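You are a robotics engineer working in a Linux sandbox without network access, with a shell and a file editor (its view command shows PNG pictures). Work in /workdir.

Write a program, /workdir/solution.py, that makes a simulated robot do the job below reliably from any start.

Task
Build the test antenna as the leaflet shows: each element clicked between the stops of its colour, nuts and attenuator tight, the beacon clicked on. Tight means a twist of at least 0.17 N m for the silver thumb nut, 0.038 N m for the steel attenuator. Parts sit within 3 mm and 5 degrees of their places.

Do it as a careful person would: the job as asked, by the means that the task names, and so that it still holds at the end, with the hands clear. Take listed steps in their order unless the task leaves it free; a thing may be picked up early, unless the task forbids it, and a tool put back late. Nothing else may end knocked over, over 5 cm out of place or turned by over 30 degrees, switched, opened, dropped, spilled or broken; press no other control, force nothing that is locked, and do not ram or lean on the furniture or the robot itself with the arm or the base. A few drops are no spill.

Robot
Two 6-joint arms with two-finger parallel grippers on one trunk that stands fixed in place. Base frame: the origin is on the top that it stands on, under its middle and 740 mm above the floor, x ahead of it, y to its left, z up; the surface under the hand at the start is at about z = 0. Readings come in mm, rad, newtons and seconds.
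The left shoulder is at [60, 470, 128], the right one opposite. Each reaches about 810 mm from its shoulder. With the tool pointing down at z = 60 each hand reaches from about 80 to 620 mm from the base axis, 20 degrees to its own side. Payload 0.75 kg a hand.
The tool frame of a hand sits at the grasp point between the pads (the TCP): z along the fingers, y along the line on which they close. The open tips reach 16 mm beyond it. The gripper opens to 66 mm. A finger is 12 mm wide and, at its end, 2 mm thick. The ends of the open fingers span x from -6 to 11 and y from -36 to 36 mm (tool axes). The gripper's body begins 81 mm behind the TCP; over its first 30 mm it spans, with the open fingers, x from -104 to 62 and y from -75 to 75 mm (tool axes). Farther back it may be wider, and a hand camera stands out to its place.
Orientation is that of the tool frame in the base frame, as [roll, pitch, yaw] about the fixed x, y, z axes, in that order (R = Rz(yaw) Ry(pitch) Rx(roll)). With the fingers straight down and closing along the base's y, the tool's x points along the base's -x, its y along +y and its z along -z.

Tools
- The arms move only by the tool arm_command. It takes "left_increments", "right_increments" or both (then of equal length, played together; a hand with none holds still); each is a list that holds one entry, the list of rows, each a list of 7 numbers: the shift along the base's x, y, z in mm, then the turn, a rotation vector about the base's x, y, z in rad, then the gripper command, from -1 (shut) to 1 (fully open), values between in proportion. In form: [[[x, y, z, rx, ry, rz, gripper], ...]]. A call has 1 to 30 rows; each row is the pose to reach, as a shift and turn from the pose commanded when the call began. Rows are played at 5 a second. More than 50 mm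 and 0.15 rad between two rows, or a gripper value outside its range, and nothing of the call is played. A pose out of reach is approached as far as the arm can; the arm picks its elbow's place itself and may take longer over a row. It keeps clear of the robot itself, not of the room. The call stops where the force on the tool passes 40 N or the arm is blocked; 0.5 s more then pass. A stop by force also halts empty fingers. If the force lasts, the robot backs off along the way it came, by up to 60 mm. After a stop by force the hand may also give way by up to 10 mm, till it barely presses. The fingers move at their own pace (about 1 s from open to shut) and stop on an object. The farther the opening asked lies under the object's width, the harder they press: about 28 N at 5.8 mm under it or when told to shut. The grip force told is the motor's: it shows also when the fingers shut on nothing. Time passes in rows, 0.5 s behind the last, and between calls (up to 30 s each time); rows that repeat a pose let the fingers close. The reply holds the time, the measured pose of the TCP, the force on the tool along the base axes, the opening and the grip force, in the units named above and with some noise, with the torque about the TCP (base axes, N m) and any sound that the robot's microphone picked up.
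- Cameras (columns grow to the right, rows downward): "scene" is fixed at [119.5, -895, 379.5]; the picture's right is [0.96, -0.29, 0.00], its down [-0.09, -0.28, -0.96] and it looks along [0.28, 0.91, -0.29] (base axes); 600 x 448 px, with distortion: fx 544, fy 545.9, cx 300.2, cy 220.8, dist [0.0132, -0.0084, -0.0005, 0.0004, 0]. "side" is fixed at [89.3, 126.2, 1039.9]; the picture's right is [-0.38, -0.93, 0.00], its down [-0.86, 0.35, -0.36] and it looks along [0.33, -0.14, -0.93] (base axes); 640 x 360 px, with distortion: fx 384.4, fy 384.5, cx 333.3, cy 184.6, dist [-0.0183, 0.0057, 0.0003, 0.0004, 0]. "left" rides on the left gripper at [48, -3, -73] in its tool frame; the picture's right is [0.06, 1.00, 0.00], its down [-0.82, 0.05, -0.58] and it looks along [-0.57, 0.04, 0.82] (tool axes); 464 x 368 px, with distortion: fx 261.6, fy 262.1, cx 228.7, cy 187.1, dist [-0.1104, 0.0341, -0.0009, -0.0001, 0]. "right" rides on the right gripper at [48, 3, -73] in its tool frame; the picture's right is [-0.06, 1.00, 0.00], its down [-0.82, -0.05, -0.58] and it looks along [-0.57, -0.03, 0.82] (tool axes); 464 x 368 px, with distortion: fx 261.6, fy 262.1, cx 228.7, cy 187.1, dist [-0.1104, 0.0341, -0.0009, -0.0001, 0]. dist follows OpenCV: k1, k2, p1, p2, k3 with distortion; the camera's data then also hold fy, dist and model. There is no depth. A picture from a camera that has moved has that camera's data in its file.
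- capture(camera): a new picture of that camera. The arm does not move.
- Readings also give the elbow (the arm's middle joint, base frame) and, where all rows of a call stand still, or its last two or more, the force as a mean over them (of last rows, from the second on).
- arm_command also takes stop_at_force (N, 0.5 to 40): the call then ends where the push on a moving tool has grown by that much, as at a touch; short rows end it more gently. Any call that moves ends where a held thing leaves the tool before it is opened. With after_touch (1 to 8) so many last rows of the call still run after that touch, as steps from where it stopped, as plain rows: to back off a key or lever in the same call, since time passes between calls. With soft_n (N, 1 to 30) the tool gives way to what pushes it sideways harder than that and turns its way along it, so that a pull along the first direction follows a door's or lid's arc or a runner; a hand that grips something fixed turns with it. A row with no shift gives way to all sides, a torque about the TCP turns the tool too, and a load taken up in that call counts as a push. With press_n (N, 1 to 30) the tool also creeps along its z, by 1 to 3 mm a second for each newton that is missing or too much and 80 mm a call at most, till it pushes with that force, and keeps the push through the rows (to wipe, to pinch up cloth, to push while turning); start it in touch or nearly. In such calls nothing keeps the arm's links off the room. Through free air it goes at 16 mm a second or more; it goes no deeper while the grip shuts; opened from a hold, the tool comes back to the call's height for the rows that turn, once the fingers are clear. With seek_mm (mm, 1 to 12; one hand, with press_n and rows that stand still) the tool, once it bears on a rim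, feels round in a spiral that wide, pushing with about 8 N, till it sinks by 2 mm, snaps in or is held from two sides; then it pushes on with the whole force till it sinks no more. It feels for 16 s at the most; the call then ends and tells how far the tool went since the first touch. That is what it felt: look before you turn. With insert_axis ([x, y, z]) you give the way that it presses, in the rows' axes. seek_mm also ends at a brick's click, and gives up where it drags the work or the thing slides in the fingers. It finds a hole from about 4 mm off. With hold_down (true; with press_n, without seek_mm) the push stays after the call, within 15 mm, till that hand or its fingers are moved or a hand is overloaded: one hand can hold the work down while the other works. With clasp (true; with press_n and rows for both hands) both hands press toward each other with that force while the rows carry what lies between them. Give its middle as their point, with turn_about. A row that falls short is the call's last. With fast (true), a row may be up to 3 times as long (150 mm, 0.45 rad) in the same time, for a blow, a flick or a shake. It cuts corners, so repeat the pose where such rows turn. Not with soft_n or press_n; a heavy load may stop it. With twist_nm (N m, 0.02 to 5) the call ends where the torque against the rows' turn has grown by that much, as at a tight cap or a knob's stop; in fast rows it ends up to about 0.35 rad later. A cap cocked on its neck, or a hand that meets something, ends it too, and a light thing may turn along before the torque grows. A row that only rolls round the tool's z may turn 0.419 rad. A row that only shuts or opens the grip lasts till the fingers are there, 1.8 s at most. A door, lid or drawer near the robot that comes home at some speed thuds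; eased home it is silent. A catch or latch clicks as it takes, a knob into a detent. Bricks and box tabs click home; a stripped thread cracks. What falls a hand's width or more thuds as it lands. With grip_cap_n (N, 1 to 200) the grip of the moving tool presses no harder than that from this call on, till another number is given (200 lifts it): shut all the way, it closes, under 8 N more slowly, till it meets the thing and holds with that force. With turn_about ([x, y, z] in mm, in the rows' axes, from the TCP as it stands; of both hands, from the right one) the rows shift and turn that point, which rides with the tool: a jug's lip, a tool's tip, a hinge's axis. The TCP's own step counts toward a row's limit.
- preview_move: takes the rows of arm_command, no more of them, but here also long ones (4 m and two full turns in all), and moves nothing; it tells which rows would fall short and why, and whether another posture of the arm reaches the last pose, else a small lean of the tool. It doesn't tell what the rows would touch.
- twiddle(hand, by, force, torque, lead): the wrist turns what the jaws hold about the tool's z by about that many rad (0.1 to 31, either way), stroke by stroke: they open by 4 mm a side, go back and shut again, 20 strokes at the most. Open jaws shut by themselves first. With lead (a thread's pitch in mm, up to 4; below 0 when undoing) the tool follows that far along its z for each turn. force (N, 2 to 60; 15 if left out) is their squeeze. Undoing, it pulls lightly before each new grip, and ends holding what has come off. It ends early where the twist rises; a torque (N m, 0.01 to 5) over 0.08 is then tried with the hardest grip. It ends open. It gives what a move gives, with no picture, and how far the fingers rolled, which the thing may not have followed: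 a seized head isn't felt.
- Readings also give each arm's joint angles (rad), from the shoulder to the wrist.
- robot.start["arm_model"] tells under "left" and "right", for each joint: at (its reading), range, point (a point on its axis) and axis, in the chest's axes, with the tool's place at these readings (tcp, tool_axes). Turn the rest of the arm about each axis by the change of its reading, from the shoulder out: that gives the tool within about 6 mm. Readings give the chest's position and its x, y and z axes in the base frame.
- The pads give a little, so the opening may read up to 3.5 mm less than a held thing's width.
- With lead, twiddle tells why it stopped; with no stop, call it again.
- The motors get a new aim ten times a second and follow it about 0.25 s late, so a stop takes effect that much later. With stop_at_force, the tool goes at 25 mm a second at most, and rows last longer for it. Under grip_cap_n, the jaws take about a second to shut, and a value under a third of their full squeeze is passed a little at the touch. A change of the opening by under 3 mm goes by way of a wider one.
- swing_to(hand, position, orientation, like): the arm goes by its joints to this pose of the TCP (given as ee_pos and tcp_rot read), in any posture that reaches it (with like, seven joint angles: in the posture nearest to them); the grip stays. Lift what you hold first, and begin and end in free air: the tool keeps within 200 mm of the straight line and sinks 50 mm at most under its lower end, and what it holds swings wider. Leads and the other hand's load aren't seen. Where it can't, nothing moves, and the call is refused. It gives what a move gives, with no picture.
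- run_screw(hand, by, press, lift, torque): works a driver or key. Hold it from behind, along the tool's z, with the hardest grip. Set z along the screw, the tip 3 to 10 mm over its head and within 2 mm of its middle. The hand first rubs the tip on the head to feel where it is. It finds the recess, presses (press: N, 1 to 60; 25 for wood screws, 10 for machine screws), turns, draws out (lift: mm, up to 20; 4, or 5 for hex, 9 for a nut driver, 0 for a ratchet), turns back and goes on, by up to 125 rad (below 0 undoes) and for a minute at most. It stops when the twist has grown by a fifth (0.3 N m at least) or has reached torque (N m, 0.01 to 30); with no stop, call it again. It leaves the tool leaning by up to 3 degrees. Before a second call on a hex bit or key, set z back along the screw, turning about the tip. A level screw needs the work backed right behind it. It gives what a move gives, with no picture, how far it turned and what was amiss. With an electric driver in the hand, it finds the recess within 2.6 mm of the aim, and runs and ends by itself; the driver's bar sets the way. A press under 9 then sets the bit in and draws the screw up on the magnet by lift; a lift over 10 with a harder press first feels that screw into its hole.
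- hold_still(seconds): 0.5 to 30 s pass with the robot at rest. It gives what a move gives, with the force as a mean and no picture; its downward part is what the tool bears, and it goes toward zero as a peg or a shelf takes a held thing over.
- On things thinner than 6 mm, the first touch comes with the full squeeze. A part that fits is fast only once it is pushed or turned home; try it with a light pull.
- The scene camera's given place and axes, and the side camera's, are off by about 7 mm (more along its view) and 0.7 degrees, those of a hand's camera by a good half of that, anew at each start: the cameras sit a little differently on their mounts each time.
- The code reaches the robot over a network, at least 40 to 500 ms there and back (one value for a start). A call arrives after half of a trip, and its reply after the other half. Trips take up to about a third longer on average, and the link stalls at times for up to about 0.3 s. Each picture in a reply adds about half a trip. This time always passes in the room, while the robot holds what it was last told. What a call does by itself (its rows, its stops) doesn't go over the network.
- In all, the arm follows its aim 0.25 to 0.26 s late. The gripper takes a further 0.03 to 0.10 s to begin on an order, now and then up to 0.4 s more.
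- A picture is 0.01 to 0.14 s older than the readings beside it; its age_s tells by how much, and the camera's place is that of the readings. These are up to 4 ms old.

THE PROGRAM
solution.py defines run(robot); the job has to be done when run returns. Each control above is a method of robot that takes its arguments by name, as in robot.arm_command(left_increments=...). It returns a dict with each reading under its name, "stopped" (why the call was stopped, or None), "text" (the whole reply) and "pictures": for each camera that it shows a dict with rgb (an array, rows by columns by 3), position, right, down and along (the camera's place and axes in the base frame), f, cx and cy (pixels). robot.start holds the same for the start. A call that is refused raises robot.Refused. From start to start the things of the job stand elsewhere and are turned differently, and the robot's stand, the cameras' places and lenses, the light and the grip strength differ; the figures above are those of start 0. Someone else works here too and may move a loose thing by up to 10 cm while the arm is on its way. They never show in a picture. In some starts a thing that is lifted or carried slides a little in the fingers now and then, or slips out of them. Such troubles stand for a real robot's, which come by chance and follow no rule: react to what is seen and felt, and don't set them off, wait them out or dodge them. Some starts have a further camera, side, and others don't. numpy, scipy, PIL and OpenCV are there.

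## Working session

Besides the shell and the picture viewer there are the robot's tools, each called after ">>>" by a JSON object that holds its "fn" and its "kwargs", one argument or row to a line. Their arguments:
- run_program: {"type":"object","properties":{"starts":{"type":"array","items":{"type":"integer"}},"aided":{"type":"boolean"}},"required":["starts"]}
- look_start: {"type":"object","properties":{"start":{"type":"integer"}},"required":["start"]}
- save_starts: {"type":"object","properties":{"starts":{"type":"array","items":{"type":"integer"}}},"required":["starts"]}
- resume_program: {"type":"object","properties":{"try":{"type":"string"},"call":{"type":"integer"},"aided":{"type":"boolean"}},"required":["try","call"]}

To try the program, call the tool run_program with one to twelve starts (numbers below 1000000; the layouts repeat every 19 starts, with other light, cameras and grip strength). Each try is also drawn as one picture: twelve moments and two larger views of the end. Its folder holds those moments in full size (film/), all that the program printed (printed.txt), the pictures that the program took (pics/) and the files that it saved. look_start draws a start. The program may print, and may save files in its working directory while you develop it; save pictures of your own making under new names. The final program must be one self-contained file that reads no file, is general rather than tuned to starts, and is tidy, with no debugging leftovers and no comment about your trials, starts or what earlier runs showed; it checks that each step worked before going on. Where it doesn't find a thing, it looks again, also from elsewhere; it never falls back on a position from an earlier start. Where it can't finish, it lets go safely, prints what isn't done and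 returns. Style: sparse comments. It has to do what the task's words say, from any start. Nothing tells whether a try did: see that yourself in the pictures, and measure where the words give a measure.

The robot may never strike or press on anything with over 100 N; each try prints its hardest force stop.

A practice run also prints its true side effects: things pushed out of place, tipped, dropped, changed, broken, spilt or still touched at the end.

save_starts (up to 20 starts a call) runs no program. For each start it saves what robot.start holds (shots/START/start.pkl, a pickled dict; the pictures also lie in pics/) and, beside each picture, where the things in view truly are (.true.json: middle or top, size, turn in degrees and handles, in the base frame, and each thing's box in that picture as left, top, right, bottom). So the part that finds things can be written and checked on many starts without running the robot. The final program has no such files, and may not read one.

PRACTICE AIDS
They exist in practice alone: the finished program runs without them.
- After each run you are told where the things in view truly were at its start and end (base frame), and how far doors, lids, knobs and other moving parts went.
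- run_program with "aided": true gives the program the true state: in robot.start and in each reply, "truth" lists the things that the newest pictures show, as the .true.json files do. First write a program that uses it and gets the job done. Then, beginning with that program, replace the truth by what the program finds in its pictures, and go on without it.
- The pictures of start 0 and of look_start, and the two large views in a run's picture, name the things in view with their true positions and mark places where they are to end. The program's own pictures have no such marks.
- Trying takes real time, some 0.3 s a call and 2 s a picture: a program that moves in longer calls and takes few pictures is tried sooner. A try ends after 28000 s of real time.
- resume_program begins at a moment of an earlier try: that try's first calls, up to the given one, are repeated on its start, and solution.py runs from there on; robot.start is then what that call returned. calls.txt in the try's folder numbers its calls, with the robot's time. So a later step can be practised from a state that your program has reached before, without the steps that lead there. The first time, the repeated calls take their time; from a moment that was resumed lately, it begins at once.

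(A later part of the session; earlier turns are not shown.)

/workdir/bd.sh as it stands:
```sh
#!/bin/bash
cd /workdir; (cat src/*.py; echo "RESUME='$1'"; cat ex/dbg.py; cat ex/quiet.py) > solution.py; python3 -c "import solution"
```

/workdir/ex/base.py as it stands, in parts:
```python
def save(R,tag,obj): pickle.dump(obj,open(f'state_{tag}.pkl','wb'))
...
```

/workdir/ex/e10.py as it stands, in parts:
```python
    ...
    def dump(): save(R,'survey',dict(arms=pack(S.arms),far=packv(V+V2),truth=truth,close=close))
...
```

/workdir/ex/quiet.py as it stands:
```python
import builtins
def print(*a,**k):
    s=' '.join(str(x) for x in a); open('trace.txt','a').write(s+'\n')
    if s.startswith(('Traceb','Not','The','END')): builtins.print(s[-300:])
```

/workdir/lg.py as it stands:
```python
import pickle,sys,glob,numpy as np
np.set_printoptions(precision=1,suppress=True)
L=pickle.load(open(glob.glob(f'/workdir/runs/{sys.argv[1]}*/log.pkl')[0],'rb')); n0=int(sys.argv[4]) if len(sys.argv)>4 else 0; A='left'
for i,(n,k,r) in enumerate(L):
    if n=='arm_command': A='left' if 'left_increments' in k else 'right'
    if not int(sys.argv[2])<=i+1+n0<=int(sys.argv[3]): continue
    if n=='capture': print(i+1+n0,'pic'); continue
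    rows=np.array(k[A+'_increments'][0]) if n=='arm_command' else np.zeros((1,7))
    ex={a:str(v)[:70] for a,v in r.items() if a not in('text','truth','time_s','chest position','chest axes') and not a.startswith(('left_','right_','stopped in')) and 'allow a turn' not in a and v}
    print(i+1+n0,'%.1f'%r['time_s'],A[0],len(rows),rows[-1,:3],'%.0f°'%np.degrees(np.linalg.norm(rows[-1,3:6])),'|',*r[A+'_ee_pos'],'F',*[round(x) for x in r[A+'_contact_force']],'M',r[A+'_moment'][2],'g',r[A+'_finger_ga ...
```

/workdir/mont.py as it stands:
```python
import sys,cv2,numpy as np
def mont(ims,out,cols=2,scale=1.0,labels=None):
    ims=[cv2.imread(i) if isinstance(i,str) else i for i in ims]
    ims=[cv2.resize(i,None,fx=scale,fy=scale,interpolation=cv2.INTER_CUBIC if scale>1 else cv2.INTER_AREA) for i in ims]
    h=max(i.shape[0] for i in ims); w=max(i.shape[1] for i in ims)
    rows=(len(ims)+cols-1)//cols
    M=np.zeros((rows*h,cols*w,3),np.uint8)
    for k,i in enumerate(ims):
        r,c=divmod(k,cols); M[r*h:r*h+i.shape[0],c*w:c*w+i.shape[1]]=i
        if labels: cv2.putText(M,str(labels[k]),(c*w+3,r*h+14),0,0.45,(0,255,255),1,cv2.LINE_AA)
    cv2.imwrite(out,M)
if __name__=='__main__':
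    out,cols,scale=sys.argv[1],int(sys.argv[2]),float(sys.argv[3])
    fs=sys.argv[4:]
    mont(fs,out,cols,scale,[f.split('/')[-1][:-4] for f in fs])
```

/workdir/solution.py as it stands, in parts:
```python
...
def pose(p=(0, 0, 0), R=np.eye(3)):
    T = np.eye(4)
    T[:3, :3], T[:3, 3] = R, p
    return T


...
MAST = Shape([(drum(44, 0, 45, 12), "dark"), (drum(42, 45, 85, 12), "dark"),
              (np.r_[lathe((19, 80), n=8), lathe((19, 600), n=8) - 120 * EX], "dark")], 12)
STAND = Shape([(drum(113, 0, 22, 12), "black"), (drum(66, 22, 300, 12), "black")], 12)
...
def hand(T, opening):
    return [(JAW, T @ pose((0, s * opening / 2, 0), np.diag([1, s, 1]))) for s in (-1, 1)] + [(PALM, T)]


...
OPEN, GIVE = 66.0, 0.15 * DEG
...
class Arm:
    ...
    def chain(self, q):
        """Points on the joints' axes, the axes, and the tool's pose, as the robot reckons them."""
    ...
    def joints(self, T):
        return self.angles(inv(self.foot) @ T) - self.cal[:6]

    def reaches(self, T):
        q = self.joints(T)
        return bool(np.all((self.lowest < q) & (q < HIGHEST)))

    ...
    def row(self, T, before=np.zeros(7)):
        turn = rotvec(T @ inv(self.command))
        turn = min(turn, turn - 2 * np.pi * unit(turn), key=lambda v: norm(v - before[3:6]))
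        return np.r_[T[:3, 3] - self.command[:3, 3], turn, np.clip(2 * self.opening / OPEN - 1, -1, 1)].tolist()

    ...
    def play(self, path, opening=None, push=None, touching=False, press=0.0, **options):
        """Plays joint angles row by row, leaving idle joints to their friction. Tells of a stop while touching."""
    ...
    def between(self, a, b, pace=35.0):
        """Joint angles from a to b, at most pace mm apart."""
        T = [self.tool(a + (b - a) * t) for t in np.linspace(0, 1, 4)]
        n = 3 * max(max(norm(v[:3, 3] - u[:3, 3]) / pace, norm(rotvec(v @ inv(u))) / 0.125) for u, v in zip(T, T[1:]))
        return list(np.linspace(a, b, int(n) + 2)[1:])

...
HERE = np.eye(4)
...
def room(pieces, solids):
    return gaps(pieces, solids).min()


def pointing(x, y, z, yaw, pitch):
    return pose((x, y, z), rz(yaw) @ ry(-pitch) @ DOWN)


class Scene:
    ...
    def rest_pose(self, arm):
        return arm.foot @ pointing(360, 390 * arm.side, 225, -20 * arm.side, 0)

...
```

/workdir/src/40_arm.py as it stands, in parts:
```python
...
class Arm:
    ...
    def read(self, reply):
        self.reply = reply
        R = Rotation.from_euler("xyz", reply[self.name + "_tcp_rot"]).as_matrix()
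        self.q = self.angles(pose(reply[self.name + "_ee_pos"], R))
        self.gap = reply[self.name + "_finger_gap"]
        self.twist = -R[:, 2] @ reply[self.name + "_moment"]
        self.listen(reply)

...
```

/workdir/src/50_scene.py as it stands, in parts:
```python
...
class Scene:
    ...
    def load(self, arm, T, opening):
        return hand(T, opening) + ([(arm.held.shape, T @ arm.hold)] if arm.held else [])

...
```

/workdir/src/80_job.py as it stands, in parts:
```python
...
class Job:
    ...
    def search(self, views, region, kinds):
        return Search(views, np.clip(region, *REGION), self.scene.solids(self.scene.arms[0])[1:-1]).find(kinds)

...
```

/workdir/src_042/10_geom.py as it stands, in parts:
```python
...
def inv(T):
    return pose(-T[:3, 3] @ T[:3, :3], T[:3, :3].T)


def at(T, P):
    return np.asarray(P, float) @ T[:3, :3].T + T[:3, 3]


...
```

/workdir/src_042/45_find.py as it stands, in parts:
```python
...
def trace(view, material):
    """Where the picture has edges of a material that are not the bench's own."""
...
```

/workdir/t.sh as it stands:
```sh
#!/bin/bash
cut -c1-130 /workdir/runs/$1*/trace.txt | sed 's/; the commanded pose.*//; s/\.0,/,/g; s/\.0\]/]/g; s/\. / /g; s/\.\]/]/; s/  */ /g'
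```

```bash
cd /workdir && python3 lg.py 049_start287 694 741 | cut -c1-190
```

```text
694 1192.7 r 5 [-0.  -0.  -0.1] 36° | 364.2 -8.2 148.9 F -11 -14 -1 M -0.02 g 14.0 1.6 
695 1194.1 r 3 [-0.   0.2  8.2] 1° | 365.1 -7.3 149.7 F 2 4 2 M 0.01 g 24.1 0.1 
696 1196.5 r 9 [0.9 1.  1.3] 195° | 365.4 -6.8 151.5 F 2 4 1 M -0.05 g 24.1 0.0 
697 1197.3 r 1 [-1.  -4.4 13.2] 1° | 363.8 -9.6 158.0 F -2 -4 -4 M 0.0 g 24.1 0.1 
698 1198.2 r 1 [ 0.4  0.  -1.6] 0° | 364.0 -9.6 154.3 F 9 13 3 M 0.01 g 24.1 0.0 
699 1199.0 r 1 [ 0.1 -0.1  0. ] 0° | 364.1 -9.7 154.1 F 9 14 4 M -0.02 g 24.1 0.0 
700 1199.8 r 1 [0. 0. 0.] 0° | 364.1 -9.8 154.2 F 9 12 4 M 0.0 g 24.1 0.2 
701 1200.7 r 1 [0.1 0.1 0. ] 0° | 364.4 -9.5 156.4 F -3 -4 -5 M -0.02 g 24.1 0.0 
702 1201.5 r 1 [-0.2 -0.3 -1. ] 0° | 363.8 -10.2 148.7 F 12 17 3 M -0.01 g 24.1 0.0 
703 1202.3 r 1 [0.9 1.4 5.4] 1° | 364.8 -9.1 154.5 F 2 4 -2 M 0.0 g 24.1 0.1 
704 1203.1 r 1 [-0.3 -0.5 -0. ] 0° | 365.3 -8.8 155.4 F -1 -1 -4 M 0.01 g 24.1 0.0 
705 1203.9 r 1 [-0.8 -0.3 -0. ] 0° | 364.7 -9.8 155.6 F 7 12 2 M -0.03 g 24.1 0.1 
706 1204.9 r 1 [0.2 1.3 0.1] 0° | 365.2 -8.9 163.2 F -3 -6 -5 M 0.0 g 24.1 0.0 
707 1207.5 r 3 [ 0.3  0.5 -4.3] 1° | 364.7 -8.9 171.3 F 8 11 12 M 0.01 g 0.1 19.0 
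708 1209.2 r 3 [-0.7 -0.2  8. ] 1° | 364.5 -9.0 180.4 F -8 -12 -5 M 0.0 g 30.0 0.1 
709 1211.1 r 6 [-2.5 -4.7 47.5] 6° | 363.2 -11.1 208.6 F 5 8 1 M -0.03 g 30.0 0.0 
710 1213.4 r 5 [ 20.5 -14.4   6.3] 22° | 384.2 -25.2 214.8 F 8 10 2 M 0.03 g 66.2 0.1 
711 pic
712 1215.6 r 7 [-74.4  -3.7  24.3] 35° | 311.3 -28.8 243.4 F -1 -2 -5 M 0.08 g 66.2 0.1 
713 pic
714 1220.2 r 15 [ 36.1  23.1 -96.2] 95° | 341.5 -9.7 163.7 F -9 -14 -6 M -0.05 g 31.9 0.0 
715 pic
716 1221.6 r 3 [21.3 -0.5 -4.7] 1° | 362.5 -10.4 158.7 F -10 -14 -5 M -0.02 g 31.9 0.2 
717 1222.6 r 2 [-2.5 -0.2  7.8] 2° | 363.6 -10.0 144.9 F 7 11 1 M -0.03 g 31.9 0.0 
718 1223.6 r 2 [  2.2   1.6 -13.9] 2° | 363.9 -9.0 149.3 F -9 -14 -5 M -0.03 g 31.9 0.0 
719 1225.6 r 4 [-0.7  0.1  8.2] 90° | 364.9 -7.7 152.3 F -6 -9 -5 M -0.02 g 23.8 0.1 
720 1226.4 r 1 [-1.4 -2.1 -0.1] 1° | 363.4 -9.9 155.9 F -7 -12 -5 M 0.0 g 23.8 0.0 
721 1227.2 r 1 [ 0.2  0.2 -1.8] 0° | 363.2 -10.2 152.5 F 5 7 4 M 0.03 g 23.8 0.0 
722 1228.0 r 1 [-0.2 -0.3 -0. ] 0° | 363.1 -10.2 152.4 F 2 4 1 M 0.01 g 23.8 0.2 
723 1228.8 r 1 [0.2 0.3 0. ] 0° | 363.1 -10.2 152.3 F 2 3 2 M -0.01 g 23.8 0.1 
724 1229.7 r 1 [0.1 0.2 0. ] 0° | 363.1 -10.2 152.2 F 2 3 3 M 0.04 g 23.8 0.1 
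725 1230.5 r 1 [0.1 0.2 0. ] 0° | 363.1 -10.2 152.2 F -6 -8 -3 M 0.0 g 23.8 0.0 
726 1231.5 r 1 [0.1 0.1 0. ] 0° | 363.2 -10.0 152.4 F 2 2 2 M -0.02 g 23.8 0.1 
727 1232.3 r 1 [0.1 0.1 0. ] 0° | 363.0 -9.6 152.0 F 6 9 4 M 0.01 g 23.8 0.1 
728 1233.1 r 1 [0.9 0.1 0. ] 0° | 364.2 -9.0 149.1 F 7 10 4 M 0.02 g 23.8 0.2 
729 1233.9 r 1 [-0.9 -1.3 11.8] 1° | 364.5 -9.4 149.1 F -1 -2 -4 M 0.0 g 23.8 0.0 
730 1236.1 r 3 [  1.4   2.  -11.7] 1° | 363.7 -7.4 155.2 F -5 -7 0 M -0.03 g 13.9 2.4 
731 1242.3 r 24 [-0.5  2.3 -7.5] 160° | 364.4 -6.6 147.0 F -8 -13 0 M 0.0 g 14.0 1.4 ['heardpop']
732 1244.1 r 3 [0.4 0.4 5.2] 1° | 365.0 -6.3 146.9 F 6 8 4 M -0.03 g 30.0 0.1 
733 1246.0 r 6 [-1.5 -2.9 38.8] 3° | 365.1 -5.5 171.6 F 11 16 5 M 0.03 g 30.0 0.1 
734 1252.1 r 24 [-14.9   3.1   0.9] 157° | 350.0 -4.7 194.7 F 2 3 3 M -0.02 g 33.6 0.1 
735 1256.1 r 17 [-10.3  -2.4 -34.6] 92° | 340.4 -7.3 141.4 F 10 16 3 M 0.01 g 33.6 0.2 
736 pic
737 1257.3 r 2 [ 23.6   1.  -25.3] 1° | 356.4 -3.7 141.2 F -11 -12 0 M -0.04 g 33.6 0.2 
738 1258.7 r 4 [-0.2 -3.4  4.3] 2° | 355.1 -4.7 140.4 F 6 15 13 M -0.04 g 32.8 0.1 
739 1260.5 r 6 [ 0.5 -1.  23.2] 1° | 358.6 -12.2 164.2 F -10 -15 -5 M -0.01 g 33.6 0.0 
740 1261.9 r 2 [-18.2  -3.6  -7.6] 1° | 342.1 -15.1 145.1 F 8 12 4 M -0.01 g 33.6 0.0 
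741 pic
```

```bash
cd /workdir && cat > mm.py <<'E'
import sys
from PIL import Image
ims=[Image.open('runs/%s/%s.jpg'%(k.split(':')[0],k.split(':')[1])) for k in sys.argv[1:]]
w,h=(696,552) if len(ims)<=2 else (580,460); c=min(len(ims),3)
M=Image.new('RGB',(w*c,h*((len(ims)-1)//c+1)))
for i,im in enumerate(ims): M.paste(im.resize((w,h)),((i%c)*w,(i//c)*h))
M.save('v/m.png')
E
python3 mm.py 049_start287:d0632_sight 049_start287:d0736_sight 049_start287:d0741_sight
cat > el.py <<'E'
import glob,re,pickle,sys,numpy as np
Y0=[-60,40,-110,-60,-60,-10,-60,-60,40,40,-60,-60,-10,40,40,-60,-110,-110,-110]
rows=[]
for d in sorted(g for r in sys.argv[1:] for g in glob.glob(f'runs/{r}_start*')):
    T=open(d+'/trace.txt').read()
    m=re.search(r'carry attenuator True (\w+)',T)
    if not m: continue
    A=m.group(1); L=pickle.load(open(d+'/log.pkl','rb')); t=T[m.start():]
    c=[(int(a),[float(x) for x in b.split(',')]) for a,b in re.findall(r'(\d+) centred (\S+)',t)]
    tu=np.array([[float(x) for x in b.split(',')] for b in re.findall(r'\d+ turn \S+ \w+ (\S+)',t)])
    e=np.median([L[n-1][2][A+'_joint angles'][3]-0.196 for n,_ in c]); C=np.array([b for _,b in c])
    rows.append((e,d[-3:],A[0],Y0[int(d.split('start')[1])%19],len(re.findall('HEARD.*pop',t)),len(c),np.sqrt((C**2).mean(0)).round(1),tu.std(0).round(1)))
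for r in sorted(rows,key=lambda r:r[0]): print('e%.2f'%r[0],*r[1:])
E
python3 el.py 042 046 049
```

```text
e0.35 284 r -110 3 10 [0.4 0.3 1.2] [0.3 0.5 5.7]
e0.35 249 r -110 1 9 [0.2 0.2 1.4] [0.2 0.6 5.4]
e0.35 268 r -110 2 8 [0.3 0.2 1.4] [0.2 0.7 3.4]
e0.36 265 r -110 2 10 [0.4 0.2 1.5] [1.2 1.3 3.5]
e0.38 287 r -110 3 8 [0.6 0.5 3.9] [0.4 1.1 2. ]
e0.38 230 r -110 3 9 [0.5 0.5 1.3] [0.6 1.1 6.7]
e0.38 264 r -110 2 8 [0.4 0.2 1. ] [0.5 0.6 2.7]
e0.42 283 r -110 1 9 [0.4 0.2 1.1] [0.2 0.8 6.8]
e0.42 263 r -110 4 9 [0.6 0.4 1. ] [0.5 0.5 4. ]
e0.45 244 r -110 2 9 [0.4 0.6 1.4] [0.4 0.8 3.7]
e0.64 295 l -60 2 6 [0.3 0.2 0.7] [0.6 0.9 1.8]
e0.64 262 l -60 3 7 [0.4 0.2 1.6] [0.4 0.7 4.1]
e0.65 238 l -60 1 6 [0.3 0.3 0.9] [0.2 0.4 2.4]
e0.66 239 l -60 4 8 [0.3 0.5 1. ] [0.6 0.9 3.1]
e0.67 296 l -60 3 7 [0.3 0.3 1.3] [0.1 0.8 2.5]
e0.67 285 l -60 2 7 [0.3 0.1 1.1] [1.2 0.9 2.6]
e0.68 228 l -60 1 6 [0.3 0.2 1. ] [0.3 0.2 3.2]
e0.69 289 l -60 1 6 [0.3 0.1 0.8] [0.2 0.7 1.5]
e0.69 234 l -60 2 7 [0.3 0.2 1. ] [0.3 0.5 3.8]
e0.71 291 l -60 1 7 [0.4 0.5 1.4] [0.4 1.1 2.8]
e0.71 232 l -60 1 6 [0.4 1.  0.5] [0.5 0.9 1.3]
e0.72 235 l -60 1 8 [0.3 0.3 0.8] [0.8 1.  2.7]
e0.74 288 l -60 3 6 [0.4 0.3 2.3] [0.4 0.7 3.4]
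e0.74 231 l -60 1 7 [0.3 0.2 0.8] [0.5 0.7 2.6]
e0.98 240 l -10 2 6 [0.5 0.5 0.7] [0.3 0.4 1.4]
e0.99 290 l -10 1 7 [0.2 0.2 0.9] [0.1 0.5 1.2]
e1.00 252 l -10 0 6 [0.4 0.2 0.6] [0.3 0.9 0.9]
e1.15 261 l 40 0 6 [0.4 0.3 1.1] [0.4 0.7 1.7]
e1.17 229 l 40 0 8 [0.4 0.2 0.8] [0.7 0.8 1.3]
e1.17 260 l 40 1 7 [0.4 0.3 0.7] [0.3 0.6 1.8]
e1.18 286 l 40 1 6 [0.3 0.2 1. ] [0.2 0.5 0.8]
e1.21 293 l 40 2 7 [0.5 0.2 0.6] [0.5 0.5 1.4]
e1.22 256 l 40 1 6 [0.3 0.2 1.1] [0.4 0.8 1.6]
e1.23 236 l 40 0 8 [0.3 0.3 0.6] [0.4 1.  0.9]
e1.23 294 l 40 0 6 [0.3 0.2 1. ] [0.3 0.7 1.2]
```

View /workdir/v/m.png

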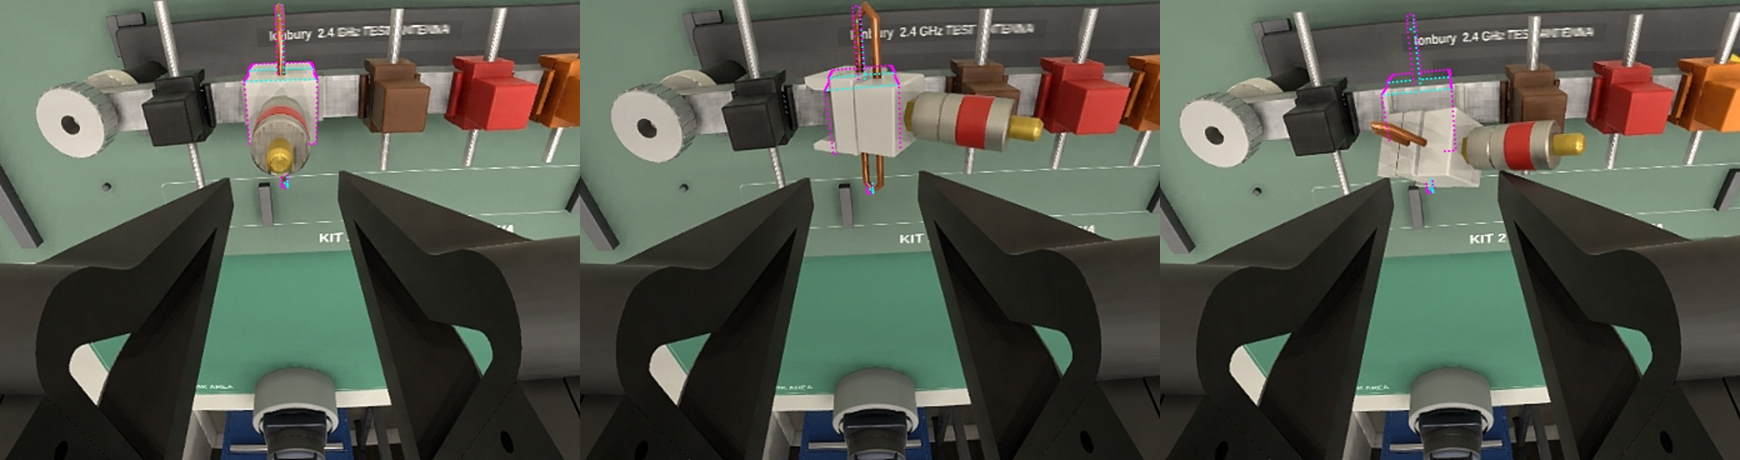

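```bash
cd /workdir && for s in 288 291 294; do echo == $s; ./t.sh 049_start$s | grep -B4 -A7 "white element is no longer" | cut -c1-120; done; echo == 286;  ./t.sh 049_start286 | grep -B22 -A3 "doesn't go on" | cut -c1-100; ./t.sh 049_start286 | grep -B3 -A5 "in the way" | cut -c1-120; python3 - <<'E'
import pickle
L=pickle.load(open('/workdir/runs/049_start287/log.pkl','rb'))
for i,(n,k,r) in enumerate(L):
    if i>760 and k.get('grip_cap_n'): print(i+1,r['left_finger_gap'],r['right_finger_gap'])
E
```

```text
== 288
 439 turn 0.2 False 2.9,1.1,5.5 F -2,-3,4 M-0.31 q-0.34 g 22.6 
 443 confirm 0.85 0.4,-1,0.4 r -0.9,-0.6,-0.0
443 t940 carry white True left p0 c0.5/0.6 o18 [504 270 18] [365 102 104.]
 447 sight 0.05 2.6,-1,-0.0 r 0,-0,1.4
Trouble: the white element is no longer where it was
 456 found white 0.80 [526 354 -0] T0
456 t968 carry white True left p0 c0.8/0.7 o18 [526 354 18] [365 102 104.]
 458 sight 0.84 -1.2,-0.8,-0.3 r -0.1,0.1,0.1
 460 sight 0.76 1.4,0.1,0.4 r -0,0,0.1
 463 grip -0.2,0.6,0.8 F -3,1,-1 M0.04 q0.26 g 20.9 
 467 hold 0.87 0.8,0.1,0.5 r -0.5,0.3,-0.1
 467 aim 0.92 0.5,-0.4,0.7 r -0,0,-0.4
== 291
 722 centred 0.4,0.2,-0.7 F 10,-16,3 M-0.01 q2.60 g 23.4 pop
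 723 turn 24.1 False -0.8,-0.9,17.7 F -2,3,-0 M-0.00 q2.60 g 13.7 pop
Trouble: an element came loose
 728 sight 0.44 1.1,0.4,1.2 r 0.1,0,0.2
Trouble: the white element is no longer where it was
 733 in place 0.63 [364 101 86] T1
 735 sight 0.60 1.1,0.5,1.1 r 0.3,0.6,1.2
 739 grip -0,0.4,0.6 F -4,6,-1 M0.03 q-2.11 g 20.7 popsnap
 740 lower 1 0,0,0.7 F -1,2,1 M-0.00 q-2.11 g 20.7 
 741 bear 4 0.1,-0.1,0.5 F 1,-2,12 M-0.05 q-2.11 g 20.7 
 742 bear 7 0.2,-0.2,0.5 F -7,10,7 M0.01 q-2.11 g 20.7 
 743 bear 10 0.2,-0.1,0.5 F 1,-0,14 M-0.01 q-2.11 g 20.7 
== 294
 399 turn -0.4 False 2.1,0.8,2.8 F 1,0,10 M-0.35 q0.43 g 23.4 
 403 confirm 0.91 0.1,0.5,-0.3 r 1.5,0.9,-0.1
403 t686 carry white True left p0 c0.4/0.6 o18 [440 290 26] [365 102 104.]
 406 sight 0.01 -1.2,1.2,-0.0 r -0,-0,-0.7
Trouble: the white element is no longer where it was
 416 found white 0.82 [401 244 8] T0
416 t709 carry white True left p0 c1.1/0.7 o18 [401 244 26] [365 102 104.]
 418 sight 0.86 -0.5,-0,-0.0 r 0.2,0.1,-0.3
 420 sight 0.85 0.4,-0.1,-0.1 r 0.1,0.3,-0.3
 424 grip 0.4,0.6,0.5 F -2,1,-0 M-0.02 q-0.86 g 20.7 
 427 hold 0.86 0.1,0.1,-0.1 r -0.1,-0.4,0.2
 427 aim 0.91 0,0.3,0.2 r -0,0.1,0.0
== 286
 580 bear 7 0.1,-0.4,0.1 F -4,-6,7 M0.04 q-2.05 g 13.5 
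 581 bear 10 0.1,-0.3,-0.0 F 1,3,15 M0.01 q-2.05 g 13.5 
 582 bear 14 0.2,-0.2,-0.1 F 0,3,17 M0.00 q-2.05 g 13.5 
 583 bear 18 0.2,-0.2,-0.2 F 2,6,20 M0.05 q-2.05 g 13.5 
 585 hold 0.90 -0.1,-0,0.1 r -0.1,-0.1,-0.1
 585 aim 0.91 -0.1,0.5,0.0 r 0,-0,0.2
 589 over 0.4,0.6,12.7 F -4,-6,-0 M-0.01 q-2.06 g 13.5 
 590 lower 2 -0.2,1.6,4.0 F 7,12,2 M0.01 q-2.05 g 13.5 
 591 bear 4 -0.2,2.7,1.9 F -2,-3,4 M0.02 q-2.05 g 13.5 
 592 bear 7 -0.2,3.1,1.6 F 0,0,10 M0.03 q-2.05 g 13.5 
 593 bear 10 0,3.7,1.8 F 1,3,14 M-0.02 q-2.05 g 13.5 
 594 bear 14 -0,4.1,1.8 F -3,-5,11 M0.00 q-2.05 g 13.5 
 595 bear 18 -0.1,4.4,1.3 F 1,5,20 M0.00 q-2.05 g 13.5 
 597 hold 0.88 -0.1,0,0.0 r -0.2,-0.2,-0.0
 597 aim 0.90 0.1,0.4,-0.1 r -0,-0,0.1
 598 over 0,0.5,14.3 F -0,0,3 M0.00 q-2.05 g 13.5 
 599 lower 2 -0.2,1.4,4.2 F 2,2,4 M-0.05 q-2.05 g 13.5 
 600 bear 4 -0.2,0.2,1.0 F -5,-9,2 M0.03 q-2.05 g 13.5 
 601 bear 7 -0.3,-0.6,0.1 F -6,-11,2 M0.06 q-2.05 g 13.5 
 602 bear 10 -0.2,-0.5,-0.1 F 1,2,14 M0.00 q-2.05 g 13.5 
 603 bear 14 -0.2,-0.4,-0.2 F 2,6,18 M-0.02 q-2.05 g 13.5 
 604 bear 18 -0.2,-0.3,-0.3 F 2,4,20 M0.02 q-2.05 g 13.5 
Trouble: the green element doesn't go on
 608 hold 0.81 0.2,-0.1,-0.3 r -0.2,0.2,-0.3
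 610 down -0.1,1.1,0.4 F 1,2,3 M0.02 q-2.18 g 13.5 
 613 sight 0.79 -0.4,2.1,-0.5 r 0.4,0.1,-1.4
799 t1593 carry beacon True left p24 c4.9/1.9 o18 [450 -61 29] [366 102 167.]
 801 sight 0.68 0.9,-0.2,0.8 r -0,-0.2,0.0
 803 sight 0.65 0.2,1.2,0.7 r -0.2,-0.1,0.0
Trouble: something is in the way of the fingers at the beacon
 820 found beacon 0.89 [451 -60 8] T0
820 t1643 carry beacon True left p24 c4.5/1.8 o18 [451 -61 29] [366 102 167.]
 823 sight 0.74 0,1,0.6 r 0,-0.1,0.0
 825 sight 0.67 0.4,-1.1,1.5 r 0.3,-0.1,-0.0
 828 grip 0,-0.3,3.9 F -11,10,-0 M-0.02 q-1.13 g 19.9 
772 66.0 26.3
798 66.0 24.1
822 25.1 65.9
848 25.4 65.9
876 23.6 65.9
945 65.9 22.0
```

```bash
cd /workdir && ./t.sh 049_start286 | awk '$1>=552 && $1<=580 || $1>=613 && $1<=636' | cut -c1-110; echo; ./t.sh 049_start291 | awk '$1>=700 && $1<=752 || /HEARD 7[0-4]/' | cut -c1-110;  python3 lg.py 049_start291 706 723 | cut -c1-150; python3 lg.py 049_start286 803 811 | cut -c1-250
```

```text
 557 grip -2.1,-1.6,-6.4 F 15,14,2 M0.00 q2.42 g 13.5 snap
 561 hold 0.86 0.8,0.6,0.5 r -1.2,-1.1,-0.1
 561 aim 0.89 -0.5,-0.3,0.1 r -0,-0,0.1
 567 over -0.1,0,10.8 F -5,-10,-4 M-0.01 q-2.03 g 13.5 snap
 568 lower 2 -0.8,-0.3,0.7 F 4,9,6 M0.01 q-2.03 g 13.5 
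 569 bear 4 -1.2,-0.3,0.3 F 0,2,10 M-0.03 q-2.03 g 13.5 
 570 bear 7 -1.2,-0.2,0.3 F -1,-1,7 M0.01 q-2.03 g 13.5 
 571 bear 10 -1.3,-0.2,-0.0 F 0,0,11 M0.01 q-2.02 g 13.5 
 572 bear 14 -1.4,-0.1,-0.1 F 2,3,15 M0.01 q-2.02 g 13.5 
 573 bear 18 -1.3,-0.1,-0.1 F -3,-7,11 M0.07 q-2.02 g 13.5 
 575 hold 0.89 0.7,-0,-0.0 r -0.6,2.5,-0.3
 575 aim 0.89 -0.3,-0.1,-0.2 r -0,-0,0.2
 577 over -0.2,-0,12.3 F -6,-8,-2 M0.01 q-2.06 g 13.5 
 578 lower 2 -0.1,0.2,2.9 F 1,3,4 M-0.04 q-2.05 g 13.5 
 579 bear 4 0.1,-0.4,0.2 F -1,-2,8 M0.03 q-2.05 g 13.5 
 580 bear 7 0.1,-0.4,0.1 F -4,-6,7 M0.04 q-2.05 g 13.5 
 613 sight 0.79 -0.4,2.1,-0.5 r 0.4,0.1,-1.4
614 t1210 carry green True right p0 c0.5/1.5 o18 [264 -43 26] [365 -72 104.]
 616 sight 0.84 -0.5,0.2,0.0 r 0.2,-0,0.3
 618 sight 0.86 0.4,0,0.3 r 0.2,-0.2,0.3
 621 grip -0,-0,0.4 F -3,-4,-0 M-0.00 q-2.31 g 13.0 
 624 hold 0.82 0.1,-0.2,-0.2 r 0.4,0.3,0.9
 624 aim 0.87 -0.7,0.2,-0.6 r -0.1,-0,0.2
 630 over 1,0.2,12.9 F -2,-4,-0 M-0.00 q-2.17 g 13.0 
 631 lower 2 0.2,0.3,2.6 F 11,15,3 M-0.02 q-2.17 g 13.0 
 632 bear 4 0.4,0.1,0.2 F 0,-0,7 M-0.02 q-2.17 g 13.0 snap
 635 confirm 0.86 0.4,0.2,-0.1 r -0.7,-0.9,2.0
635 t1239 carry blue False left p0 c0.4/0.4 o18 [500 315 23] [174 11 23.]

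 700 confirm 0.81 -1.4,-0.2,-0.4 r -0,0.6,2.0
700 t1320 carry attenuator True left p0 c0.5/0.6 o18 [171 69 10] [368 102 130.]
 704 sight 0.65 0.7,2.1,0.2 r -0,0,-0.0
 706 sight 0.53 -0.2,-0.2,0.2 r -0,0.1,-0.0
 709 grip -0.7,-0.1,0.5 F -0,3,0 M0.02 q-1.96 g 12.3 snap
 712 hold 0.86 0.4,-0.1,-0.5 r -0.8,-0.5,0.0
 712 aim 0.86 -0.7,0.3,1.0 r 0,-0,-0.0
 714 over 0.2,0.1,10.3 F -9,13,-5 M0.02 q-2.11 g 12.3 snap
 715 lower 3 0.4,-0.4,5.2 F 10,-15,3 M0.01 q-2.11 g 12.3 
 HEARD 716 pop
 717 bear 5 -0.2,-0.7,1.1 F -2,2,6 M-0.03 q-2.10 g 12.3 pop
 722 centred 0.4,0.2,-0.7 F 10,-16,3 M-0.01 q2.60 g 23.4 pop
 723 turn 24.1 False -0.8,-0.9,17.7 F -2,3,-0 M-0.00 q2.60 g 13.7 pop
 728 sight 0.44 1.1,0.4,1.2 r 0.1,0,0.2
 733 in place 0.63 [364 101 86] T1
 735 sight 0.60 1.1,0.5,1.1 r 0.3,0.6,1.2
 739 grip -0,0.4,0.6 F -4,6,-1 M0.03 q-2.11 g 20.7 popsnap
 740 lower 1 0,0,0.7 F -1,2,1 M-0.00 q-2.11 g 20.7 
 741 bear 4 0.1,-0.1,0.5 F 1,-2,12 M-0.05 q-2.11 g 20.7 
 742 bear 7 0.2,-0.2,0.5 F -7,10,7 M0.01 q-2.11 g 20.7 
 743 bear 10 0.2,-0.1,0.5 F 1,-0,14 M-0.01 q-2.11 g 20.7 
 744 bear 14 0.2,-0.2,0.4 F -2,3,12 M0.00 q-2.11 g 20.7 
 745 bear 18 0.2,-0.3,0.4 F 0,1,17 M-0.01 q-2.11 g 20.7 
 748 confirm 0.65 0.9,0.5,1.1 r -0.1,2.1,0.2
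 750 sight 0.67 0.1,0.7,0.1 r -0.3,0.3,0.0
706 pic
707 1333.8 l 3 [ -2.2  -1.2 -13.6] 0° | 164.8 -3.4 27.5 F 0 -1 3 M -0.05 g 31.9 0.1 
708 1334.8 l 1 [-1.1  0.3 -1.4] 0° | 162.9 -3.3 25.8 F 1 -3 3 M -0.03 g 31.9 0.2 
709 1336.5 l 3 [ 2.2 -3.8 11.1] 1° | 162.9 -3.0 25.8 F 0 3 0 M -0.02 g 12.3 33.4 
710 1337.9 l 3 [ 2.4 -1.5 31. ] 1° | 163.8 -2.6 43.3 F -1 2 -6 M -0.02 g 12.3 32.6 
711 1341.0 l 11 [179.5  38.4 101.8] 15° | 345.4 31.2 162.5 F -8 13 -5 M 0.01 g 12.3 33.0 
712 pic
713 1343.0 l 3 [18.2  0.4 -7.1] 1° | 361.4 31.6 157.3 F -9 14 -5 M -0.02 g 12.3 33.0 
714 1343.9 l 1 [ 0.5 -0.8 -1.8] 0° | 362.0 31.0 156.2 F -9 13 -5 M -0.02 g 12.3 32.9 
715 1345.5 l 4 [-3.7  2.  12.3] 2° | 362.2 30.4 151.1 F 10 -15 3 M -0.01 g 12.3 32.7 
716 1348.2 l 10 [  1.8  -1.9 -22.6] 3° | 362.0 30.4 147.0 F 2 -2 7 M 0.04 g 12.3 32.9 ['heardpop']
717 1351.0 l 10 [-0.3  0.1 -5.1] 1° | 361.7 30.0 146.9 F -2 2 6 M 0.03 g 12.3 33.1 
718 1352.9 l 3 [-0.3 -0.3 16.2] 2° | 361.2 29.7 147.9 F -6 10 -4 M -0.05 g 31.4 0.2 
719 1356.3 l 12 [-0.5 -0.2  0.9] 269° | 360.3 29.7 148.3 F -5 7 -4 M -0.03 g 23.4 0.0 
720 1357.2 l 1 [ 2.6  1.5 15.3] 2° | 362.1 29.8 150.2 F 2 -2 -3 M 0.01 g 23.4 0.0 
721 1358.2 l 1 [0.5 1.3 3.2] 0° | 363.2 30.0 157.1 F 7 -12 3 M 0.04 g 23.4 0.0 
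722 1359.2 l 1 [-0.4  0.5 -5.1] 0° | 363.4 30.7 152.7 F 10 -16 3 M 0.01 g 23.4 0.0 
723 1361.1 l 3 [-0.2 -2.3 -8.3] 1° | 362.1 29.6 152.8 F -2 3 0 M 0.0 g 13.7 0.4 
803 pic
804 1610.3 l 3 [ -3.5  -2.2 -17.4] 1° | 450.9 -12.0 47.0 F -4 4 2 M -0.05 g 39.5 0.0 
805 1611.3 l 1 [ 0.2 -0.2  0. ] 0° | 451.1 -12.7 43.3 F 4 -2 2 M -0.05 g 39.5 0.0 
806 1612.5 l 1 [ 3.  -3.   7.6] 1° | 451.8 -14.3 42.6 F -2 2 0 M -0.07 g 39.5 0.0 
807 1613.5 l 1 [1.  2.5 3.8] 0° | 451.6 -14.5 42.8 F 0 0 0 M 0.08 g 39.5 0.1 
808 1614.6 l 1 [1.2 0.6 3. ] 0° | 452.6 -12.9 45.5 F -10 9 -3 M 0.08 g 39.5 0.0 
809 1615.6 l 1 [-1.1 -0.5  0.3] 0° | 453.4 -14.0 51.3 F -12 11 -2 M 0.07 g 39.5 0.1 
810 1617.7 l 6 [ 2.7 13.8 45.6] 1° | 454.5 -1.5 76.5 F 1 0 -4 M 0.05 g 39.5 0.0 
811 1624.0 l 20 [-17.1 -69.8  53.4] 108° | 441.7 -71.1 128.6 F 1 -1 -4 M 0.03 g 66.2 0.1 
```

```bash
cd /workdir && cat > ex/x17.py <<'E'
import pickle,time
def run(robot):
    S=Scene(robot); A=S.arms[1]; rng=np.random.default_rng(1); out=[]; t0=time.time()
    L=S.arms[0]; L.play(L.between(L.q,L.joints(S.rest_pose(L))))
    for centre,rad,home,N in (((60,-470),(85,200),(260,-400,150),450),((0,0),(60,170),(250,-100,180),150)):
        A.play(A.between(A.q,A.joints(pointing(*home,0,0))))
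        n=0
        while n<N and time.time()-t0<500:
            a=rng.uniform(0,1.9) if centre[0] else rng.uniform(-1.5,0.8); r=rng.uniform(*rad)
            T=pointing(centre[0]+r*np.cos(a),centre[1]+r*np.sin(a),rng.uniform(20,130),rng.uniform(-180,180),rng.uniform(-50,50))
            if not A.reaches(T): continue
            free=room(hand(T,OPEN),[(STAND,pose((60,-470,0))),(MAST,HERE)])
            if not -15<free<30: continue
            rows=[np.zeros(7)]
            for q in np.linspace(A.q,A.joints(T),4)[1:]: rows.append(A.row(A.chain(q)[2],rows[-1]))
            try: text=robot.preview_move(right_increments=[rows[1:]])['text']
            except robot.Refused as e: text='REFUSED '+str(e)
            out.append((centre,T,A.joints(T),free,text)); n+=1
    pickle.dump(out,open('prev.pkl','wb')); print(len(out),time.time()-t0)
E
(cat src/*.py | grep -v '^ *note('; cat ex/x17.py) > solution.py; python3 -c "import solution"
```

```text
(no output)
```

>>> {"fn": "run_program", "kwargs": {
  "starts": [0],
  "aided": true
}}

```text
start 0: the program ran to its end; ended at 82 s after 603 calls; force stops 0; side effects: none; picture: runs/050_start0/film.png
truly, at the start (base frame, mm): aluminium boom middle [273.0, -60.0, 24.0], turned -90.0 degrees; black post middle [468.0, 127.0, 31.0], turned 162.0 degrees; cream bush middle [273.0, 290.0, 14.0], turned 176.0 degrees; black post middle [448.0, -60.0, 31.0], turned -137.0 degrees; cream bush middle [610.0, -321.0, 6.0], turned 44.0 degrees; silver thumb nut middle [295.0, 176.0, 15.0], turned -90.0 degrees; silver thumb nut middle [295.0, -296.0, 15.0], turned -90.0 degrees; black reflector middle [463.0, -347.0, 24.0], turned -14.0 degrees; white dipole middle [518.0, 189.0, 22.0], turned 84.0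 degrees; brown director middle [381.0, -306.0, 24.0], turned -103.0 degrees; red director middle [210.0, 56.0, 20.0], turned -79.0 degrees; orange director middle [229.0, -251.0, 24.0], turned -150.0 degrees; yellow director middle [498.0, 270.0, 19.0], turned -57.0 degrees; green director middle [187.0, -155.0, 16.0], turned -145.0 degrees; blue director middle [316.0, 224.0, 24.0], turned -134.0 degrees; purple director middle [505.0, 61.0, 20.0], turned -57.0 degrees
truly, at the end (base frame, mm): aluminium boom middle [273.0, -60.0, 24.0], turned -90.0 degrees; black post middle [468.0, 127.0, 31.0], turned 162.0 degrees; cream bush middle [273.0, 290.0, 14.0], turned 176.0 degrees; black post middle [448.0, -60.0, 31.0], turned -137.0 degrees; cream bush middle [610.0, -321.0, 6.0], turned 44.0 degrees; silver thumb nut middle [295.0, 176.0, 15.0], turned -90.0 degrees; silver thumb nut middle [295.0, -296.0, 15.0], turned -90.0 degrees; black reflector middle [463.0, -347.0, 24.0], turned -14.0 degrees; white dipole middle [518.0, 189.0, 22.0], turned 84.0 degrees; brown director middle [381.0, -306.0, 24.0], turned -103.0 degrees; red director middle [210.0, 56.0, 20.0], turned -79.0 degrees; orange director middle [229.0, -251.0, 24.0], turned -150.0 degrees; yellow director middle [498.0, 270.0, 19.0], turned -57.0 degrees; green director middle [187.0, -155.0, 16.0], turned -145.0 degrees; blue director middle [316.0, 224.0, 24.0], turned -134.0 degrees; purple director middle [505.0, 61.0, 20.0], turned -57.0 degrees
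600 168.03478074073792
```

```bash
cd /workdir && ./bd.sh; cat > t11.py <<'E'
from dev import *
import collections,re
O=pickle.load(open('runs/050_start0/prev.pkl','rb'))
print(collections.Counter(re.sub(r'[-\d.]+','#',o[4])[:170] for o in O).most_common(6))
for c in ((60,-470),(0,0)):
    X=[(o[3],'body' in o[4] or 'itself' in o[4],o) for o in O if o[0]==c]
    print(c,[(lo,sum(b for f,b,_ in X if lo<=f<lo+5),sum(1 for f,b,_ in X if lo<=f<lo+5)) for lo in range(-15,30,5)])
    for f,b,o in sorted([x for x in X if x[1]],key=lambda x:-x[0])[:14]:
        T=o[1]; print('%.0f'%f,T[:3,3].round(),'shoulder in tool',at(inv(T),np.array([*c,128.])).round(),o[2],re.findall(r'short by ([\d.]+)',o[4]),re.findall(r'row (\d)',o[4])[:1])
E
python3 t11.py
```

```text
[('every row is in reach', 455), ("right hand would fall short: row # (row #: the arm would meet the robot's body; short by # mm and # rad; no clear posture reaches the last pose from here; it does with th", 60), ("right hand would fall short: row # (row #: the arm would meet the robot's body; short by # mm and # rad; no clear posture reaches the last pose from here)", 58), ("right hand would fall short: row #, # (row #: the arm would meet the robot's body; short by # mm and # rad; no clear posture reaches the last pose from here)", 19), ("right hand would fall short: row # (row #: the arm would meet the robot's body; short by # mm and # rad; another posture of the arm reaches the last pose)", 7), ("right hand would fall short: row #, # (row #: the arm would meet the robot's body; short by # mm and # rad; no clear posture reaches the last pose from here; it does with", 1)]
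(60, -470) [(-15, 20, 25), (-10, 8, 18), (-5, 16, 25), (0, 21, 33), (5, 16, 35), (10, 22, 43), (15, 27, 271), (20, 0, 0), (25, 0, 0)]
19 [ 138. -368.   89.] shoulder in tool [  81. -103.   28.] [ 0.43 -0.11  2.44  0.31  1.57  0.31] ['40.0'] ['3']
19 [ 136. -308.   41.] shoulder in tool [-51. 178. -73.] [ 0.4  -0.01  2.58  0.69  1.23 -2.65] ['26.0'] ['3']
19 [  66. -339.   70.] shoulder in tool [ 80. 119.  -6.] [ 2.11 -0.14  2.52 -0.37  1.44 -0.38] ['36.0'] ['3']
19 [ 192. -384.   58.] shoulder in tool [ 66. 154. -38.] [ 1.15 -0.18  2.55 -0.46  1.28 -0.55] ['13.0'] ['3']
19 [ 149. -347.   79.] shoulder in tool [-108.  111.   38.] [ 0.55 -0.02  2.36  0.3   1.54 -2.84] ['9.0'] ['3']
19 [  33. -331.   97.] shoulder in tool [113.  74.  52.] [ 2.02 -0.13  2.35 -0.18  1.59 -0.23] ['11.0'] ['3']
19 [ 131. -360.   95.] shoulder in tool [124. -40.  32.] [ 0.86 -0.28  2.43  0.09  1.5   0.15] ['11.0'] ['3']
19 [ 185. -431.   70.] shoulder in tool [127.  43.  49.] [ 0.48  0.02  2.36 -0.12  1.56 -0.11] ['13.0'] ['3']
19 [ 254. -457.   25.] shoulder in tool [   1. -184. -121.] [-0.49 -0.17  2.66  0.7   0.92  0.84] ['8.0'] ['3']
19 [ 145. -401.   92.] shoulder in tool [101.  22.  51.] [ 0.79 -0.11  2.41 -0.06  1.63 -0.07] ['22.0'] ['3']
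19 [ 231. -396.   26.] shoulder in tool [ -20. -183. -107.] [ 0.95 -0.17  2.64 -0.62  0.96  2.35] ['4.0'] ['3']
19 [ 139. -388.   99.] shoulder in tool [101. -51.  31.] [ 0.57 -0.3   2.46  0.13  1.55  0.2 ] ['13.0'] ['3']
19 [  13. -330.   60.] shoulder in tool [116. 113.  -7.] [ 2.26 -0.16  2.48 -0.27  1.33 -0.38] ['27.0'] ['3']
19 [  59. -333.  100.] shoulder in tool [99. 81. 58.] [ 1.9  -0.09  2.35 -0.22  1.64 -0.24] ['10.0'] ['3']
(0, 0) [(-15, 3, 6), (-10, 4, 10), (-5, 2, 4), (0, 5, 16), (5, 1, 9), (10, 0, 12), (15, 0, 93), (20, 0, 0), (25, 0, 0)]
8 [66. 38. 48.] shoulder in tool [-91.  45. -42.] [ 1.37  0.64  1.3   0.51  1.28 -1.81] ['7.0'] ['3']
5 [  75. -151.   52.] shoulder in tool [ -47.  -86. -157.] [ 1.83  0.42  1.82 -0.5   1.55 -0.55] ['44.0'] ['3']
3 [113. -10.  56.] shoulder in tool [-55. -72. -99.] [ 1.59  0.34  1.74 -0.41  0.88 -1.91] ['38.0'] ['3']
3 [ 17. -82.  63.] shoulder in tool [ 71. -64. -47.] [ 1.8   0.13  2.01 -0.31  0.83 -2.07] ['5.0'] ['3']
2 [  88. -127.   66.] shoulder in tool [ -34. -113. -118.] [ 1.86  0.3   1.95 -0.7   1.34 -0.82] ['45.0'] ['3']
2 [  28. -118.  105.] shoulder in tool [ -44. -107.  -44.] [ 1.85  0.19  1.81 -0.35  1.38 -0.92] ['61.0'] ['3']
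-1 [  32. -105.   33.] shoulder in tool [ -51.  -90. -101.] [ 1.7   0.24  1.94 -0.12  1.01 -1.06] ['65.0'] ['3']
-3 [  9. -60.  41.] shoulder in tool [ 81. -29. -63.] [ 1.79  0.19  2.04 -0.34  0.63 -2.32] ['7.0'] ['2']
-7 [99. 56. 23.] shoulder in tool [  18.   99. -117.] [ 1.49  0.52  1.56  0.05  0.73 -0.13] ['10.0'] ['3']
-7 [ 81. -30. 130.] shoulder in tool [-74. -44.  -7.] [ 1.58  0.3   1.51 -0.12  1.32 -1.72] ['18.0'] ['3']
-8 [ 27. -88.  45.] shoulder in tool [-25.  91. -80.] [ 1.75  0.22  1.94 -0.22  0.95  1.47] ['11.0'] ['3']
-9 [106. -30.  52.] shoulder in tool [ 10. -96. -93.] [ 1.71  0.24  2.08 -1.1   0.64 -1.35] ['11.0'] ['3']
-10 [81. 16. 47.] shoulder in tool [ 28.  83. -76.] [ 1.55  0.8   0.97 -0.06  1.7  -0.19] ['16.0'] ['3']
-12 [60. 31. 37.] shoulder in tool [-55.  50. -86.] [ 1.53  0.58  1.36  0.11  1.17 -1.3 ] ['31.0'] ['3']
```

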